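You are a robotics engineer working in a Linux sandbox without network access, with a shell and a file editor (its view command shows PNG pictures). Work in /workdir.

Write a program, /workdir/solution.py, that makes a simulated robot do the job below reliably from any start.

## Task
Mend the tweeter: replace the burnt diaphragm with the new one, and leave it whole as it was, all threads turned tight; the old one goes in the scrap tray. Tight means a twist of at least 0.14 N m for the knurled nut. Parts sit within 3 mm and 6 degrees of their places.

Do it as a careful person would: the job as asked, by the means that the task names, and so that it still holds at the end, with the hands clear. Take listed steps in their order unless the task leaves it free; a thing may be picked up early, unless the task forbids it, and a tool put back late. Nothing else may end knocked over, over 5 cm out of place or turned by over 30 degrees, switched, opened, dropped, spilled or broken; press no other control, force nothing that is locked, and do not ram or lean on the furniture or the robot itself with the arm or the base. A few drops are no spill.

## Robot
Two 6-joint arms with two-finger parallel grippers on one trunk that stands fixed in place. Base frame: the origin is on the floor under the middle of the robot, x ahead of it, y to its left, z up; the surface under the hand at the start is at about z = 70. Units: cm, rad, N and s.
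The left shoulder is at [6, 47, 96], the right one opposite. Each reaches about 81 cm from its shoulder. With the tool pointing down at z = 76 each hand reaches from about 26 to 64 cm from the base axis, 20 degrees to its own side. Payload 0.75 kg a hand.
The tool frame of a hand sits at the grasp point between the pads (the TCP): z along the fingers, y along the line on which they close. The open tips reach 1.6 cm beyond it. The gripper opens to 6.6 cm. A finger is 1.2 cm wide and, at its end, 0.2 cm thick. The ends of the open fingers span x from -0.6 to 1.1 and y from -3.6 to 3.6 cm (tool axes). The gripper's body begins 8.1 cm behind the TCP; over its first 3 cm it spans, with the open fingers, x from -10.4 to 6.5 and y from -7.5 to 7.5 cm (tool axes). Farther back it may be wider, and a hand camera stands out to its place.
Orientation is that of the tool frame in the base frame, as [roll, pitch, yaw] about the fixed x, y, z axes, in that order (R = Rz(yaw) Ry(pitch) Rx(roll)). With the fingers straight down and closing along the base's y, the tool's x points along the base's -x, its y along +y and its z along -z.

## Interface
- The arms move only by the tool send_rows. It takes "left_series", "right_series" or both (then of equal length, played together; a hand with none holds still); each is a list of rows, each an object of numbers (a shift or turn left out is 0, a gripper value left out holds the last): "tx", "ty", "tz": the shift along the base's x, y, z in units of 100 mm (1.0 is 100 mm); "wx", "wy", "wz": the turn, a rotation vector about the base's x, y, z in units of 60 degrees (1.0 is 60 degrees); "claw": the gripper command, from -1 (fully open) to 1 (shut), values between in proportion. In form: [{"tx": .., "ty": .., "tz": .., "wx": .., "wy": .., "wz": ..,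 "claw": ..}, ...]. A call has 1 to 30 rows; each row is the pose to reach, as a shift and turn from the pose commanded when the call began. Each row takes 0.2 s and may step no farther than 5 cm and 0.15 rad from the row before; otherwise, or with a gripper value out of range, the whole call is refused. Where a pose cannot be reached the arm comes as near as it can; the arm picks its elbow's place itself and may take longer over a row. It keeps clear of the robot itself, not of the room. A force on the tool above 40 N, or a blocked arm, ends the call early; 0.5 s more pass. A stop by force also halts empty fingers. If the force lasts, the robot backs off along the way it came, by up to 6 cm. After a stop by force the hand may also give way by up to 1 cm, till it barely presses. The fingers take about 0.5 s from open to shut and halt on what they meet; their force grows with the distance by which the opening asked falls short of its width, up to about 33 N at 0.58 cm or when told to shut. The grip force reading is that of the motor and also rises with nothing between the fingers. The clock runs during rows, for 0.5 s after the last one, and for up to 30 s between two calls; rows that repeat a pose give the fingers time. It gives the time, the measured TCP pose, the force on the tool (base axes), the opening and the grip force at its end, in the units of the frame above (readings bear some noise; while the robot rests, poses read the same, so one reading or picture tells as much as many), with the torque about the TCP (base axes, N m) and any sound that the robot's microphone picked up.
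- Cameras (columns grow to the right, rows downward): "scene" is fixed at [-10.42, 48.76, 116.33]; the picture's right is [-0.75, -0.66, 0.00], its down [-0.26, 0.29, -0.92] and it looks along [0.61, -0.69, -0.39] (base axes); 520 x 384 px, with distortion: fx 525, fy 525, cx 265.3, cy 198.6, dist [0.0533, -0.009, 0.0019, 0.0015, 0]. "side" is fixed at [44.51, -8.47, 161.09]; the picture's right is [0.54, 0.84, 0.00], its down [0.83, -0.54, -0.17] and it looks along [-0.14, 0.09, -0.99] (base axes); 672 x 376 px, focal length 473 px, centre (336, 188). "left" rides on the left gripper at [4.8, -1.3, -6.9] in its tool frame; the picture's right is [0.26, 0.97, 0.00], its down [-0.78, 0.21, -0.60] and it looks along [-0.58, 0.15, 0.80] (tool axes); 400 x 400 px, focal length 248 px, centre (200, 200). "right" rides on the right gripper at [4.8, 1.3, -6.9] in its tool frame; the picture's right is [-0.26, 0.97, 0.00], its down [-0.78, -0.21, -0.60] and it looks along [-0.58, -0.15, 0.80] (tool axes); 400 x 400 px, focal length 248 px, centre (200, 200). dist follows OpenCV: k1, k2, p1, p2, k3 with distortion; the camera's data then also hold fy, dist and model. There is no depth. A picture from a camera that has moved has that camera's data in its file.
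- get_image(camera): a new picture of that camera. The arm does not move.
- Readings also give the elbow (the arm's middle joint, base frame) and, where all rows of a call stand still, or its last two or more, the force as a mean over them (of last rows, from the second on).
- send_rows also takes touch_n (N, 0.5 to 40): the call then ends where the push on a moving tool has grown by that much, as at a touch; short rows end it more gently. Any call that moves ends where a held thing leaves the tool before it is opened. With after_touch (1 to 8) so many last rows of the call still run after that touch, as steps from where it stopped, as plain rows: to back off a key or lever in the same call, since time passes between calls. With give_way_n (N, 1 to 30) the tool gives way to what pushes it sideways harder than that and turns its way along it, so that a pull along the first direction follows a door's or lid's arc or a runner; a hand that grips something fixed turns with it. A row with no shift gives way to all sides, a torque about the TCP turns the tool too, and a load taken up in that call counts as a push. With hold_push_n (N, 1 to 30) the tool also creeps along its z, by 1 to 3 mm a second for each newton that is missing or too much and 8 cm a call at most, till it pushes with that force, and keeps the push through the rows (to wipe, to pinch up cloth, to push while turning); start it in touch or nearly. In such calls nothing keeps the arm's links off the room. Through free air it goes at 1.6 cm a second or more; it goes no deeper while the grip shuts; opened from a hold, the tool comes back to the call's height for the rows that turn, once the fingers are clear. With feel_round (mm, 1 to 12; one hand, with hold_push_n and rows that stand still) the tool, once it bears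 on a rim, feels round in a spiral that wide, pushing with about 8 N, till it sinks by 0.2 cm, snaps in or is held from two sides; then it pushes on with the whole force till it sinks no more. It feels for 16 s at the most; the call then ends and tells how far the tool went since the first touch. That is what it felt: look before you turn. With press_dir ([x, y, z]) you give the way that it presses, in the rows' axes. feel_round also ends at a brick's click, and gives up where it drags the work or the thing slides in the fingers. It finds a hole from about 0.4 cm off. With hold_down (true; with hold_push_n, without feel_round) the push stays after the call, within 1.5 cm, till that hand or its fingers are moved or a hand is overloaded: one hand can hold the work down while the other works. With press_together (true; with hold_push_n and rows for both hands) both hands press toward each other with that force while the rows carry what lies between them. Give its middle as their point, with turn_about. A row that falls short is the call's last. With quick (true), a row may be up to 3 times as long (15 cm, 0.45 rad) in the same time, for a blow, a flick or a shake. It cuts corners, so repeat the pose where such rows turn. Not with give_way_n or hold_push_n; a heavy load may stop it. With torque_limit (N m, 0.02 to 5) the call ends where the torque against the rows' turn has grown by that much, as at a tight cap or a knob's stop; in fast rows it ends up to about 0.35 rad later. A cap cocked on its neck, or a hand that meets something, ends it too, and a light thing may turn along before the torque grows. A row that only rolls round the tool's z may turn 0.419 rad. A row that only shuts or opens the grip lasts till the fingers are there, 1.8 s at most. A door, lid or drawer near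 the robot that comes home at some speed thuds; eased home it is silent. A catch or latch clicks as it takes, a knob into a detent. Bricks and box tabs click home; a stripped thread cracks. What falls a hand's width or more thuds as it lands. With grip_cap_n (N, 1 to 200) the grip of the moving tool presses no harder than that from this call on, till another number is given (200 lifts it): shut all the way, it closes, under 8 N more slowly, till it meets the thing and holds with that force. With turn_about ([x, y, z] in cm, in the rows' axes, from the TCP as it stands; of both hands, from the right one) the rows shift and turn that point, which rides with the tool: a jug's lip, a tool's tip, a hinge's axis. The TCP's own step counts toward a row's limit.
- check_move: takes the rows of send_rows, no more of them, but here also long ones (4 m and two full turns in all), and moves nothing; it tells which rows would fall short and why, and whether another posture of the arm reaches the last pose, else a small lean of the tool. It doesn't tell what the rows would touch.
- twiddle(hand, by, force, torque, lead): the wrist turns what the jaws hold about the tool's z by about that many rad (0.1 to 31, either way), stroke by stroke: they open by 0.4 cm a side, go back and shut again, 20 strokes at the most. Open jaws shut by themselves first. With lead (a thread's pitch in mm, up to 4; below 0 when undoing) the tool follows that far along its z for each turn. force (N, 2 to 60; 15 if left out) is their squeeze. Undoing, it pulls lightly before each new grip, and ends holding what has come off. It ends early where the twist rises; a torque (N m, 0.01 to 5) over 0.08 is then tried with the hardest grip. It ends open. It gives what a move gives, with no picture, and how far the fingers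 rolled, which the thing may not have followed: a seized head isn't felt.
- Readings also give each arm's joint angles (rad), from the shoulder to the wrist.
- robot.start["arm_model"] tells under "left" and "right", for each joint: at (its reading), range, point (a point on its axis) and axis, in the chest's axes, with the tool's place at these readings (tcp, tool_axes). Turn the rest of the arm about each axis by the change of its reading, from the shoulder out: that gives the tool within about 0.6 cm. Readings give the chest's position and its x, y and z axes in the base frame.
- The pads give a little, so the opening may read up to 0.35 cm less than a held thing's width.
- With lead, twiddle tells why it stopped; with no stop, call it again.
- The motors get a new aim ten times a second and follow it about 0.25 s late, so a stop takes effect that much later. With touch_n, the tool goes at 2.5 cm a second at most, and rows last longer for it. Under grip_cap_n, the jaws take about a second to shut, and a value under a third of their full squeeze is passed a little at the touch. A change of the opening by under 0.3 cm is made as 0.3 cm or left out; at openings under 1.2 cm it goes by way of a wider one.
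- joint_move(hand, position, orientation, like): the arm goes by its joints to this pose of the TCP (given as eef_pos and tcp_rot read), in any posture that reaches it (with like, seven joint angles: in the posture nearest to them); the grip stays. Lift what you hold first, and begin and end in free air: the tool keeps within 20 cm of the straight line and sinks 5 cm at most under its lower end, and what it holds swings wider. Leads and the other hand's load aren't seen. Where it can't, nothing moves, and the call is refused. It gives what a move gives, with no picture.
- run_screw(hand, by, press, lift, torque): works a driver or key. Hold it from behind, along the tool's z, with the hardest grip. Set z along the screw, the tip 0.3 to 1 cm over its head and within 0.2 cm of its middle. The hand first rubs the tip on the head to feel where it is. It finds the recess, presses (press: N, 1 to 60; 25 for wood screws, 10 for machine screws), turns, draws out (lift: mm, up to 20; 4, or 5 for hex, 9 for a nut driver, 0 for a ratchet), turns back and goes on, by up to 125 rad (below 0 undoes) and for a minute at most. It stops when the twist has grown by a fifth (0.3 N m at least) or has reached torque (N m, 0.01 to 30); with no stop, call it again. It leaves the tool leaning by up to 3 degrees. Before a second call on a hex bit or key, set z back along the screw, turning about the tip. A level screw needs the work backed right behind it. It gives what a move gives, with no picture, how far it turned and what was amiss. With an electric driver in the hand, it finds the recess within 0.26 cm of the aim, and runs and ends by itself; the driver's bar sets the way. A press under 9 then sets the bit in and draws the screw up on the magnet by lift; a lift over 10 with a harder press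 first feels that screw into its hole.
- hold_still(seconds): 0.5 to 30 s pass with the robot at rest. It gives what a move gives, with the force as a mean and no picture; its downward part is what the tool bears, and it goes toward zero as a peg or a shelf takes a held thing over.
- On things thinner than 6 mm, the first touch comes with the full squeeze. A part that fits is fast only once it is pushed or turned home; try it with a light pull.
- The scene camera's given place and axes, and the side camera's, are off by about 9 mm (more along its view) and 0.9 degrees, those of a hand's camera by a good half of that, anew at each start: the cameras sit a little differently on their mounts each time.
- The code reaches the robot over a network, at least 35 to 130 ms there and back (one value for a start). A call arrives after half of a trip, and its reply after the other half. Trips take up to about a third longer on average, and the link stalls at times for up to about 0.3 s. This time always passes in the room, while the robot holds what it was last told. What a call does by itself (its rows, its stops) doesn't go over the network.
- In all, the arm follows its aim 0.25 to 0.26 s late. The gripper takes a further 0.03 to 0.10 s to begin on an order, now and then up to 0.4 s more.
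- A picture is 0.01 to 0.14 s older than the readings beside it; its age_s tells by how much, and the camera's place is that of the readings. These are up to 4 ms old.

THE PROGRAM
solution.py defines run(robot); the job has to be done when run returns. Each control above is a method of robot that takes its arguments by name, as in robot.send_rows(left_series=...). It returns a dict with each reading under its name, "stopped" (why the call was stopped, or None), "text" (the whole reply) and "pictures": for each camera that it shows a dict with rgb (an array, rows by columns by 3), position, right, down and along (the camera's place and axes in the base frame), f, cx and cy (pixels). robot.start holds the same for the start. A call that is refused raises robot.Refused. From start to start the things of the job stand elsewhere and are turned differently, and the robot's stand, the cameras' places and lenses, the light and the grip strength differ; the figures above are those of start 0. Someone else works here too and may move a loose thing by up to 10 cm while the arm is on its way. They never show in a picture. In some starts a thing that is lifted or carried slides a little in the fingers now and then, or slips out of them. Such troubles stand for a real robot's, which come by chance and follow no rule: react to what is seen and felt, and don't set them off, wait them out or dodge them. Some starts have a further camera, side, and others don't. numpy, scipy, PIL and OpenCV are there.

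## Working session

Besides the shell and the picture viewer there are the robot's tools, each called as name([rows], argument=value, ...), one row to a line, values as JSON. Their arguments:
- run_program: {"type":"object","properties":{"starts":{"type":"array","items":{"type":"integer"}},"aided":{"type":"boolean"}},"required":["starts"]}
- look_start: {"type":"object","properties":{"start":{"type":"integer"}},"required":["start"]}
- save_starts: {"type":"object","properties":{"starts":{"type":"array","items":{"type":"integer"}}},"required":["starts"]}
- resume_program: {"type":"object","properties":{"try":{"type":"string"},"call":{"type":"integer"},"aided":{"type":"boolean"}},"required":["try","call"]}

Start 0 reads:
time: 0.0
left_eef_pos: [38.14, 17.14, 98.58]
left_tcp_rot: [3.135, -0.007, 3.14]
left_wrist_force: [-0.4, 0.1, 0.4]
left_wrist_torque: [0.04, 0.03, -0.03]
left_gripper_width: 6.6
left_grip_force: 0.0
left_joint angles: [0.749, 0.293, 0.0, 1.426, 0.0, 1.433, 0.745]
left_elbow: [16.6, 37.21, 123.0]
right_eef_pos: [36.7, -19.98, 97.01]
right_tcp_rot: [-3.135, -0.009, -3.14]
right_wrist_force: [0.2, 0.6, 0.2]
right_wrist_torque: [-0.02, -0.03, 0.01]
right_gripper_width: 6.6
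right_grip_force: 0.0
right_joint angles: [0.723, 0.208, 0.0, 1.604, 0.0, 1.342, 0.719]
right_elbow: [15.0, -39.09, 124.09]
chest position: [-0.0, 0.0, 96.0]
chest axes: [[1.0, -0.0002, 0.0], [0.0002, 1.0, 0.0], [0.0, 0.0, 1.0]]
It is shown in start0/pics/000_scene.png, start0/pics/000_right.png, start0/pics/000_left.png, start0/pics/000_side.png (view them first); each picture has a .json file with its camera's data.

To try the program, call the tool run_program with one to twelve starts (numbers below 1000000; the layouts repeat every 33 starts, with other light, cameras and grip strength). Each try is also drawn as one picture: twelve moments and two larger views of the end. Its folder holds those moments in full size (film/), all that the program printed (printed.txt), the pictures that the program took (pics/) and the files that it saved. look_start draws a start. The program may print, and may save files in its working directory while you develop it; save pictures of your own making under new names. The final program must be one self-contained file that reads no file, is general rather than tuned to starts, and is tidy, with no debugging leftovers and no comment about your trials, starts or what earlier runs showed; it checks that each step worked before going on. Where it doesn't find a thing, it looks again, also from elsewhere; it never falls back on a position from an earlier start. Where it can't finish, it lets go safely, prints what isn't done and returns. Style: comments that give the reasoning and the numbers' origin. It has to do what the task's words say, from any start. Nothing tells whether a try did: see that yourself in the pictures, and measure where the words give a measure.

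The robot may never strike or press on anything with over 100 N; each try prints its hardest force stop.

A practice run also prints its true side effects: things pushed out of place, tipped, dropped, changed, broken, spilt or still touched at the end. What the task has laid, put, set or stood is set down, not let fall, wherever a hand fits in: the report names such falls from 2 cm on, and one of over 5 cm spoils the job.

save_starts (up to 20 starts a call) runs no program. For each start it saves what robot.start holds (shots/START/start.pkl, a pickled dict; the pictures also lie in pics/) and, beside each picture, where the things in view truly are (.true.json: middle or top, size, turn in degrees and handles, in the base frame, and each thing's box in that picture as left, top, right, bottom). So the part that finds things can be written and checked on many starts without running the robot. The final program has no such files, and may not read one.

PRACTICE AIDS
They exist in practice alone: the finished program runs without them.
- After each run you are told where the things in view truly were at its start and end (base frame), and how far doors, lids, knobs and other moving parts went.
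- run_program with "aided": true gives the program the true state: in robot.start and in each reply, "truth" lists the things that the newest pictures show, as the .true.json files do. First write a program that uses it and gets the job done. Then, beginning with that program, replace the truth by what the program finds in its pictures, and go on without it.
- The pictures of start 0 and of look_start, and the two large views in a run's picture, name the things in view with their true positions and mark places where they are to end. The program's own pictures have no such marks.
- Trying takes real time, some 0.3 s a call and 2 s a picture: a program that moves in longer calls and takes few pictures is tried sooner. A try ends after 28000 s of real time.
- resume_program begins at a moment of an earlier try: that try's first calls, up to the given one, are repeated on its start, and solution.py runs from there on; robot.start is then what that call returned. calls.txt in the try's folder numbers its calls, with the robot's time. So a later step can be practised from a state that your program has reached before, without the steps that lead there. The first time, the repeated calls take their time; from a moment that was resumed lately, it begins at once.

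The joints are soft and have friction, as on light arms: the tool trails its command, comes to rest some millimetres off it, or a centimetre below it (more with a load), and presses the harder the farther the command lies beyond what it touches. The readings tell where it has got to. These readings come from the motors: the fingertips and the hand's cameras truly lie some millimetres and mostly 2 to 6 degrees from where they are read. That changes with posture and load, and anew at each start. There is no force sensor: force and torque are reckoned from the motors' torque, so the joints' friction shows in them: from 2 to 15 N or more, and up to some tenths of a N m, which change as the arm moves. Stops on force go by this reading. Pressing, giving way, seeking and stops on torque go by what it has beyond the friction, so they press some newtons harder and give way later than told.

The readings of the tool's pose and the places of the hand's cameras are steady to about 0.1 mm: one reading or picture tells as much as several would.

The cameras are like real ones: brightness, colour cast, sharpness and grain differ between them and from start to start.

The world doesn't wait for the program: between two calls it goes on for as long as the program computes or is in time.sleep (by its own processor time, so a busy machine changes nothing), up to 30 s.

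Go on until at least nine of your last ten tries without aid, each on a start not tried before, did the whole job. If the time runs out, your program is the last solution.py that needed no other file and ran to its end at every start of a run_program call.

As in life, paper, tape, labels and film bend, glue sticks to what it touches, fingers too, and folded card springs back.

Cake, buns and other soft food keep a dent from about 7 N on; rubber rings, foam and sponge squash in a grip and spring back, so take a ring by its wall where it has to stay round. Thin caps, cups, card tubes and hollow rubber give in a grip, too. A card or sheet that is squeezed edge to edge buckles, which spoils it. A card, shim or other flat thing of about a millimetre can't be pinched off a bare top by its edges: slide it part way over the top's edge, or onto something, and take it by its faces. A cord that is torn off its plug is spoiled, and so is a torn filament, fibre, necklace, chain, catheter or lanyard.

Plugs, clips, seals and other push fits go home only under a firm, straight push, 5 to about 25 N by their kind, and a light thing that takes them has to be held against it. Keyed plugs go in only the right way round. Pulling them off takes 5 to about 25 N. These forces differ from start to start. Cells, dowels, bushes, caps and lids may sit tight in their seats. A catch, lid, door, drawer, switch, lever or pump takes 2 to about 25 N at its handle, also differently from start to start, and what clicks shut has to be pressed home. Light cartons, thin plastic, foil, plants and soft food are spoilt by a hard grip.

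```bash
cd /workdir; ls -laR . | head -50; nproc; free -g; python3 -c "import cv2, scipy, numpy; print(cv2.__version__, scipy.__version__, numpy.__version__)"; for f in start0/pics/*.json; do echo $f; cat $f; echo; done
```

```text
.:
total 16
drwxr-xr-x  4 agent agent 4096 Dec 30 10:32 .
drwxr-xr-x 22 root  root  4096 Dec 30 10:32 ..
drwxr-xr-x  2 agent agent 4096 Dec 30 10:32 pics
drwxr-xr-x  3 agent agent 4096 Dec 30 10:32 start0

./pics:
total 8
drwxr-xr-x 2 agent agent 4096 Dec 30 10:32 .
drwxr-xr-x 4 agent agent 4096 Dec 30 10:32 ..

./start0:
total 12
drwxr-xr-x 3 agent agent 4096 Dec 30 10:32 .
drwxr-xr-x 4 agent agent 4096 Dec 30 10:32 ..
drwxr-xr-x 2 agent agent 4096 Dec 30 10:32 pics

./start0/pics:
total 1232
drwxr-xr-x 2 agent agent   4096 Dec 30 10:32 .
drwxr-xr-x 3 agent agent   4096 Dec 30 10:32 ..
-rw-r--r-- 1 agent agent    195 Jan  1  1970 000_left.json
-rw-r--r-- 1 agent agent 241062 Jan  1  1970 000_left.png
-rw-r--r-- 1 agent agent    196 Jan  1  1970 000_right.json
-rw-r--r-- 1 agent agent 225639 Jan  1  1970 000_right.png
-rw-r--r-- 1 agent agent    273 Jan  1  1970 000_scene.json
-rw-r--r-- 1 agent agent 321301 Jan  1  1970 000_scene.png
-rw-r--r-- 1 agent agent    193 Jan  1  1970 000_side.json
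-rw-r--r-- 1 agent agent 442352 Jan  1  1970 000_side.png
2
               total        used        free      shared  buff/cache   available
Mem:               3           0           3           0           0           3
Swap:              0           0           0
4.12.0 1.16.1 2.3.5
start0/pics/000_left.json
{"position": [33.44, 15.85, 105.55], "right": [-0.253, 0.9675, 0.0094], "down": [0.7803, 0.1983, 0.5931], "along": [0.5719, 0.1573, -0.8051], "f": 247.7, "cx": 200.0, "cy": 200.0, "age_s": 0.027}
start0/pics/000_right.json
{"position": [31.85, -18.59, 103.98], "right": [0.2558, 0.9667, -0.0091], "down": [0.781, -0.201, 0.5914], "along": [0.5699, -0.1585, -0.8063], "f": 247.7, "cx": 200.0, "cy": 200.0, "age_s": 0.03}
start0/pics/000_scene.json
{"position": [-10.42, 48.76, 116.33], "right": [-0.748, -0.6636, 0.0], "down": [-0.2566, 0.2892, -0.9222], "along": [0.612, -0.6899, -0.3866], "f": 525.0, "cx": 265.3, "cy": 198.6, "fy": 525.0, "dist": [0.0533, -0.009, 0.0019, 0.0015, 0], "model": "radial", "age_s": 0.092}
start0/pics/000_side.json
{"position": [44.51, -8.47, 161.09], "right": [0.5442, 0.839, 0.0], "down": [0.8272, -0.5365, -0.1672], "along": [-0.1403, 0.091, -0.9859], "f": 472.7, "cx": 336.0, "cy": 188.0, "age_s": 0.095}
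```

View /workdir/start0/pics/000_scene.png

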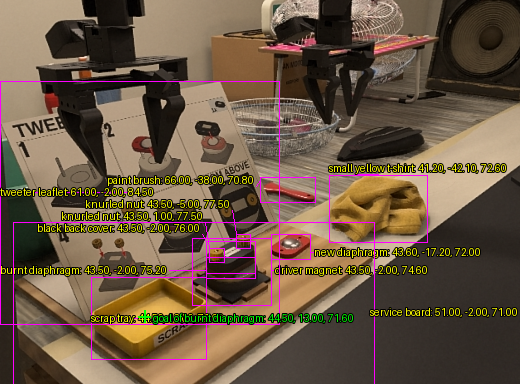

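View /workdir/start0/pics/000_right.png

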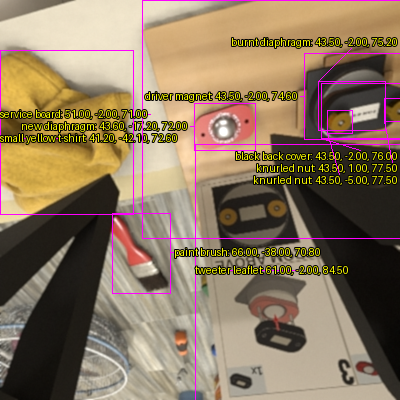

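View /workdir/start0/pics/000_left.png

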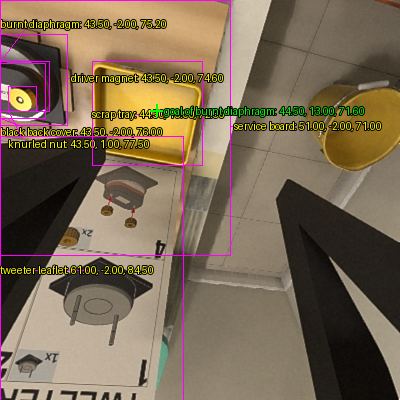

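View /workdir/start0/pics/000_side.png

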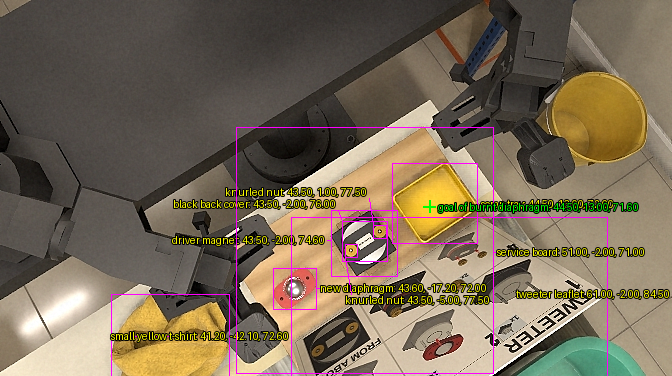

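save_starts(starts=[0,1,2,3,4,5,6,7,8,9,10,11,12,13,14,15,16,17,18,19])

```text
shots/0: start.pkl, pics/000_scene.true.json, pics/000_right.true.json, pics/000_left.true.json, pics/000_side.true.json
shots/1: start.pkl, pics/000_scene.true.json, pics/000_right.true.json, pics/000_left.true.json, pics/000_side.true.json
shots/2: start.pkl, pics/000_scene.true.json, pics/000_right.true.json, pics/000_left.true.json, pics/000_side.true.json
shots/3: start.pkl, pics/000_scene.true.json, pics/000_right.true.json, pics/000_left.true.json, pics/000_side.true.json
shots/4: start.pkl, pics/000_scene.true.json, pics/000_right.true.json, pics/000_left.true.json, pics/000_side.true.json
shots/5: start.pkl, pics/000_scene.true.json, pics/000_right.true.json, pics/000_left.true.json, pics/000_side.true.json
shots/6: start.pkl, pics/000_scene.true.json, pics/000_right.true.json, pics/000_left.true.json, pics/000_side.true.json
shots/7: start.pkl, pics/000_scene.true.json, pics/000_right.true.json, pics/000_left.true.json, pics/000_side.true.json
shots/8: start.pkl, pics/000_scene.true.json, pics/000_right.true.json, pics/000_left.true.json, pics/000_side.true.json
shots/9: start.pkl, pics/000_scene.true.json, pics/000_right.true.json, pics/000_left.true.json, pics/000_side.true.json
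shots/10: start.pkl, pics/000_scene.true.json, pics/000_right.true.json, pics/000_left.true.json, pics/000_side.true.json
shots/11: start.pkl, pics/000_scene.true.json, pics/000_right.true.json, pics/000_left.true.json, pics/000_side.true.json
shots/12: start.pkl, pics/000_scene.true.json, pics/000_right.true.json, pics/000_left.true.json, pics/000_side.true.json
shots/13: start.pkl, pics/000_scene.true.json, pics/000_right.true.json, pics/000_left.true.json, pics/000_side.true.json
shots/14: start.pkl, pics/000_scene.true.json, pics/000_right.true.json, pics/000_left.true.json, pics/000_side.true.json
shots/15: start.pkl, pics/000_scene.true.json, pics/000_right.true.json, pics/000_left.true.json, pics/000_side.true.json
shots/16: start.pkl, pics/000_scene.true.json, pics/000_right.true.json, pics/000_left.true.json, pics/000_side.true.json
shots/17: start.pkl, pics/000_scene.true.json, pics/000_right.true.json, pics/000_left.true.json, pics/000_side.true.json
shots/18: start.pkl, pics/000_scene.true.json, pics/000_right.true.json, pics/000_left.true.json, pics/000_side.true.json
shots/19: start.pkl, pics/000_scene.true.json, pics/000_right.true.json, pics/000_left.true.json, pics/000_side.true.json
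```

save_starts(starts=[20,21,22,23,24,25,26,27,28,29,30,31,32])

```text
shots/20: start.pkl, pics/000_scene.true.json, pics/000_right.true.json, pics/000_left.true.json, pics/000_side.true.json
shots/21: start.pkl, pics/000_scene.true.json, pics/000_right.true.json, pics/000_left.true.json, pics/000_side.true.json
shots/22: start.pkl, pics/000_scene.true.json, pics/000_right.true.json, pics/000_left.true.json, pics/000_side.true.json
shots/23: start.pkl, pics/000_scene.true.json, pics/000_right.true.json, pics/000_left.true.json, pics/000_side.true.json
shots/24: start.pkl, pics/000_scene.true.json, pics/000_right.true.json, pics/000_left.true.json, pics/000_side.true.json
shots/25: start.pkl, pics/000_scene.true.json, pics/000_right.true.json, pics/000_left.true.json, pics/000_side.true.json
shots/26: start.pkl, pics/000_scene.true.json, pics/000_right.true.json, pics/000_left.true.json, pics/000_side.true.json
shots/27: start.pkl, pics/000_scene.true.json, pics/000_right.true.json, pics/000_left.true.json, pics/000_side.true.json
shots/28: start.pkl, pics/000_scene.true.json, pics/000_right.true.json, pics/000_left.true.json, pics/000_side.true.json
shots/29: start.pkl, pics/000_scene.true.json, pics/000_right.true.json, pics/000_left.true.json, pics/000_side.true.json
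shots/30: start.pkl, pics/000_scene.true.json, pics/000_right.true.json, pics/000_left.true.json, pics/000_side.true.json
shots/31: start.pkl, pics/000_scene.true.json, pics/000_right.true.json, pics/000_left.true.json, pics/000_side.true.json
shots/32: start.pkl, pics/000_scene.true.json, pics/000_right.true.json, pics/000_left.true.json, pics/000_side.true.json
```

```bash
cd /workdir; ls shots/0 shots/0/pics; cat shots/0/pics/000_side.true.json; echo; python3 -c "
import pickle
d=pickle.load(open('shots/0/start.pkl','rb'))
for k,v in d.items():
    if k=='pictures':
        for c,p in v.items(): print(c,{a:(b if a!='rgb' else b.shape) for a,b in p.items()})
    else: print(k,':',v)
"
```

```text
shots/0:
pics
start.pkl

shots/0/pics:
000_left.json
000_left.png
000_left.true.json
000_right.json
000_right.png
000_right.true.json
000_scene.json
000_scene.png
000_scene.true.json
000_side.json
000_side.png
000_side.true.json
{"time_s": 0.0, "things": [{"name": "new diaphragm", "centre": [43.6, -17.2, 72.0], "size": [7.9, 4.8, 1.7], "yaw": 96.0, "tilt": 0, "foot_top_z": [71.2, 72.9], "box": [273, 268, 316, 309]}, {"name": "black back cover", "centre": [43.5, -2.0, 76.0], "size": [7.9, 4.8, 1.5], "yaw": -90.0, "tilt": 0, "foot_top_z": [75.3, 76.8], "box": [342, 221, 387, 261]}, {"name": "knurled nut", "centre": [43.5, 1.0, 77.5], "size": [2.2, 2.2, 1.4], "yaw": -90.0, "tilt": 0, "foot_top_z": [76.8, 78.2], "box": [373, 225, 386, 238]}, {"name": "knurled nut", "centre": [43.5, -5.0, 77.5], "size": [2.2, 2.2, 1.4], "yaw": -90.0, "tilt": 0, "foot_top_z": [76.8, 78.2], "box": [345, 244, 357, 257]}, {"name": "burnt diaphragm", "centre": [43.5, -2.0, 75.2], "size": [7.9, 4.8, 1.7], "yaw": -90.0, "tilt": 0, "foot_top_z": [74.4, 76.1]}, {"name": "scrap", "top": [44.5, 13.0, 71.6],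 "size": [11.9, 9.9], "yaw": -90.0}, {"name": "scrap tray", "centre": [44.5, 13.0, 72.6], "size": [12.5, 10.5, 2.8], "yaw": -90.0, "tilt": 0, "foot_top_z": [71.2, 74.0], "box": [392, 163, 477, 243]}, {"name": "driver magnet", "centre": [43.5, -2.0, 74.6], "size": [9.0, 9.0, 6.9], "yaw": -90.0, "tilt": 0, "foot_top_z": [71.2, 78.1], "box": [331, 210, 397, 276]}, {"name": "small yellow t-shirt", "centre": [41.2, -42.1, 72.6], "corners": [[51.0, -51.2, 70.7], [44.6, -31.2, 70.8], [30.1, -38.6, 70.6], [35.0, -50.0, 73.1]], "top_z": 77.3, "own_corners": [[43.0, -42.9, 70.1], [39.6, -37.1, 70.1], [37.4, -33.4, 70.5], [47.8, -49.4, 70.1]], "lies_open": 0.24, "neck": [41.1, -30.6, 70.1], "box": [111, 294, 229, 376]}, {"name": "tweeter leaflet", "centre": [61.0, -2.0, 84.5], "size": [42.0, 19.3, 26.5], "yaw": -90.0, "tilt": 0, "foot_top_z": [71.2, 97.7], "box": [291, 217, 607, 376]}, {"name": "service board", "centre": [51.0, -2.0, 71.0], "size": [45.0, 40.0, 2.0], "yaw": -90.0, "tilt": 0, "foot_top_z": [70.0, 72.0], "box": [236, 127, 493, 373]}, {"name": "paint brush", "centre": [66.0, -38.0, 70.8], "size": [22.0, 5.1, 1.7], "yaw": 5.0, "tilt": 0, "foot_top_z": [70.0, 71.7], "handles": [[59.6, -38.6, 70.8]]}]}
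stopped : None
text : time: 0.0
left_eef_pos: [38.14, 17.14, 98.58]
left_tcp_rot: [3.135, -0.007, 3.14]
left_wrist_force: [-0.4, 0.1, 0.4]
left_wrist_torque: [0.04, 0.03, -0.03]
left_gripper_width: 6.6
left_grip_force: 0.0
left_joint angles: [0.749, 0.293, 0.0, 1.426, 0.0, 1.433, 0.745]
left_elbow: [16.6, 37.21, 123.0]
right_eef_pos: [36.7, -19.98, 97.01]
right_tcp_rot: [-3.135, -0.009, -3.14]
right_wrist_force: [0.2, 0.6, 0.2]
right_wrist_torque: [-0.02, -0.03, 0.01]
right_gripper_width: 6.6
right_grip_force: 0.0
right_joint angles: [0.723, 0.208, 0.0, 1.604, 0.0, 1.342, 0.719]
right_elbow: [15.0, -39.09, 124.09]
chest position: [-0.0, 0.0, 96.0]
chest axes: [[1.0, -0.0002, 0.0], [0.0002, 1.0, 0.0], [0.0, 0.0, 1.0]]
time : 0.0
left_eef_pos : [38.14, 17.14, 98.58]
left_tcp_rot : [3.135, -0.007, 3.14]
left_wrist_force : [-0.4, 0.1, 0.4]
left_wrist_torque : [0.04, 0.03, -0.03]
left_gripper_width : 6.6
left_grip_force : 0.0
left_joint angles : [0.749, 0.293, 0.0, 1.426, 0.0, 1.433, 0.745]
left_elbow : [16.6, 37.21, 123.0]
right_eef_pos : [36.7, -19.98, 97.01]
right_tcp_rot : [-3.135, -0.009, -3.14]
right_wrist_force : [0.2, 0.6, 0.2]
right_wrist_torque : [-0.02, -0.03, 0.01]
right_gripper_width : 6.6
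right_grip_force : 0.0
right_joint angles : [0.723, 0.208, 0.0, 1.604, 0.0, 1.342, 0.719]
right_elbow : [15.0, -39.09, 124.09]
chest position : [-0.0, 0.0, 96.0]
chest axes : [[1.0, -0.0002, 0.0], [0.0002, 1.0, 0.0], [0.0, 0.0, 1.0]]
scene {'position': array([-10.42,  48.76, 116.33]), 'right': array([-0.748 , -0.6636,  0.    ]), 'down': array([-0.2566,  0.2892, -0.9222]), 'along': array([ 0.612 , -0.6899, -0.3866]), 'f': 525.0, 'cx': 265.3, 'cy': 198.6, 'fy': 525.0, 'dist': array([ 0.0533, -0.009 ,  0.0019,  0.0015,  0.    ]), 'model': 'radial', 'age_s': 0.092, 'rgb': (384, 520, 3)}
right {'position': array([ 31.85, -18.59, 103.98]), 'right': array([ 0.2558,  0.9667, -0.0091]), 'down': array([ 0.781 , -0.201 ,  0.5914]), 'along': array([ 0.5699, -0.1585, -0.8063]), 'f': 247.7, 'cx': 200.0, 'cy': 200.0, 'age_s': 0.03, 'rgb': (400, 400, 3)}
left {'position': array([ 33.44,  15.85, 105.55]), 'right': array([-0.253 ,  0.9675,  0.0094]), 'down': array([0.7803, 0.1983, 0.5931]), 'along': array([ 0.5719,  0.1573, -0.8051]), 'f': 247.7, 'cx': 200.0, 'cy': 200.0, 'age_s': 0.027, 'rgb': (400, 400, 3)}
side {'position': array([ 44.51,  -8.47, 161.09]), 'right': array([0.5442, 0.839 , 0.    ]), 'down': array([ 0.8272, -0.5365, -0.1672]), 'along': array([-0.1403,  0.091 , -0.9859]), 'f': 472.7, 'cx': 336.0, 'cy': 188.0, 'age_s': 0.095, 'rgb': (376, 672, 3)}
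arm_model : {'left': {'at': [0.74857, 0.29391, 0.00017, 1.42524, 0.00017, 1.43344, 0.74578], 'range': [[-3.05433, 3.05433], [-1.81514, 1.22173], [0.0, 0.0], [0.03491, 3.10669], [-3.05433, 3.05433], [-1.8326, 2.19911], [-3.05433, 3.05433]], 'point': [[6.0, 47.0, -4.8], [6.0, 47.0, 0.0], [6.0, 47.0, 0.0], [16.54, 37.21, 26.99], [31.04, 23.75, 24.04], [38.28, 17.02, 22.56], [38.2, 17.09, 12.08]], 'axis': [[0.0, 0.0, -1.0], [0.6805, 0.7327, 0.0], [0.0, 0.0, 0.0], [0.6805, 0.7327, 0.0], [-0.7247, 0.6731, 0.1477], [0.6805, 0.7327, -0.0001], [0.008, -0.0073, 0.9999]], 'slides': [False, False, False, False, False, False, False], 'tcp': [38.13, 17.16, 2.59], 'tool_axes': [[-1.0, 0.0018, 0.0072], [0.0018, 1.0, 0.0073], [-0.0072, 0.0073, -0.9999]]}, 'right': {'at': [0.72187, 0.20717, 0.0, 1.60466, 0.00052, 1.34216, 0.71925], 'range': [[-3.05433, 3.05433], [-1.81514, 1.22173], [0.0, 0.0], [0.03491, 3.10669], [-3.05433, 3.05433], [-1.8326, 2.19911], [-3.05433, 3.05433]], 'point': [[6.0, -47.0, -4.81], [6.0, -47.0, 0.0], [6.0, -47.0, 0.0], [15.01, -39.07, 28.13], [29.59, -26.24, 23.36], [36.88, -19.82, 20.97], [36.77, -19.9, 10.5]], 'axis': [[0.0, 0.0, 1.0], [-0.6607, 0.7506, 0.0], [0.0, 0.0, 0.0], [-0.6607, 0.7506, 0.0], [0.7289, 0.6416, -0.2387], [-0.6606, 0.7507, 0.0006], [-0.0096, -0.0077, -0.9999]], 'slides': [False, False, False, False, False, False, False], 'tcp': [36.69, -19.98, 1.0], 'tool_axes': [[-1.0, -0.0015, 0.0089], [-0.0016, 1.0, -0.0077], [-0.0088, -0.0077, -0.9999]]}}
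```

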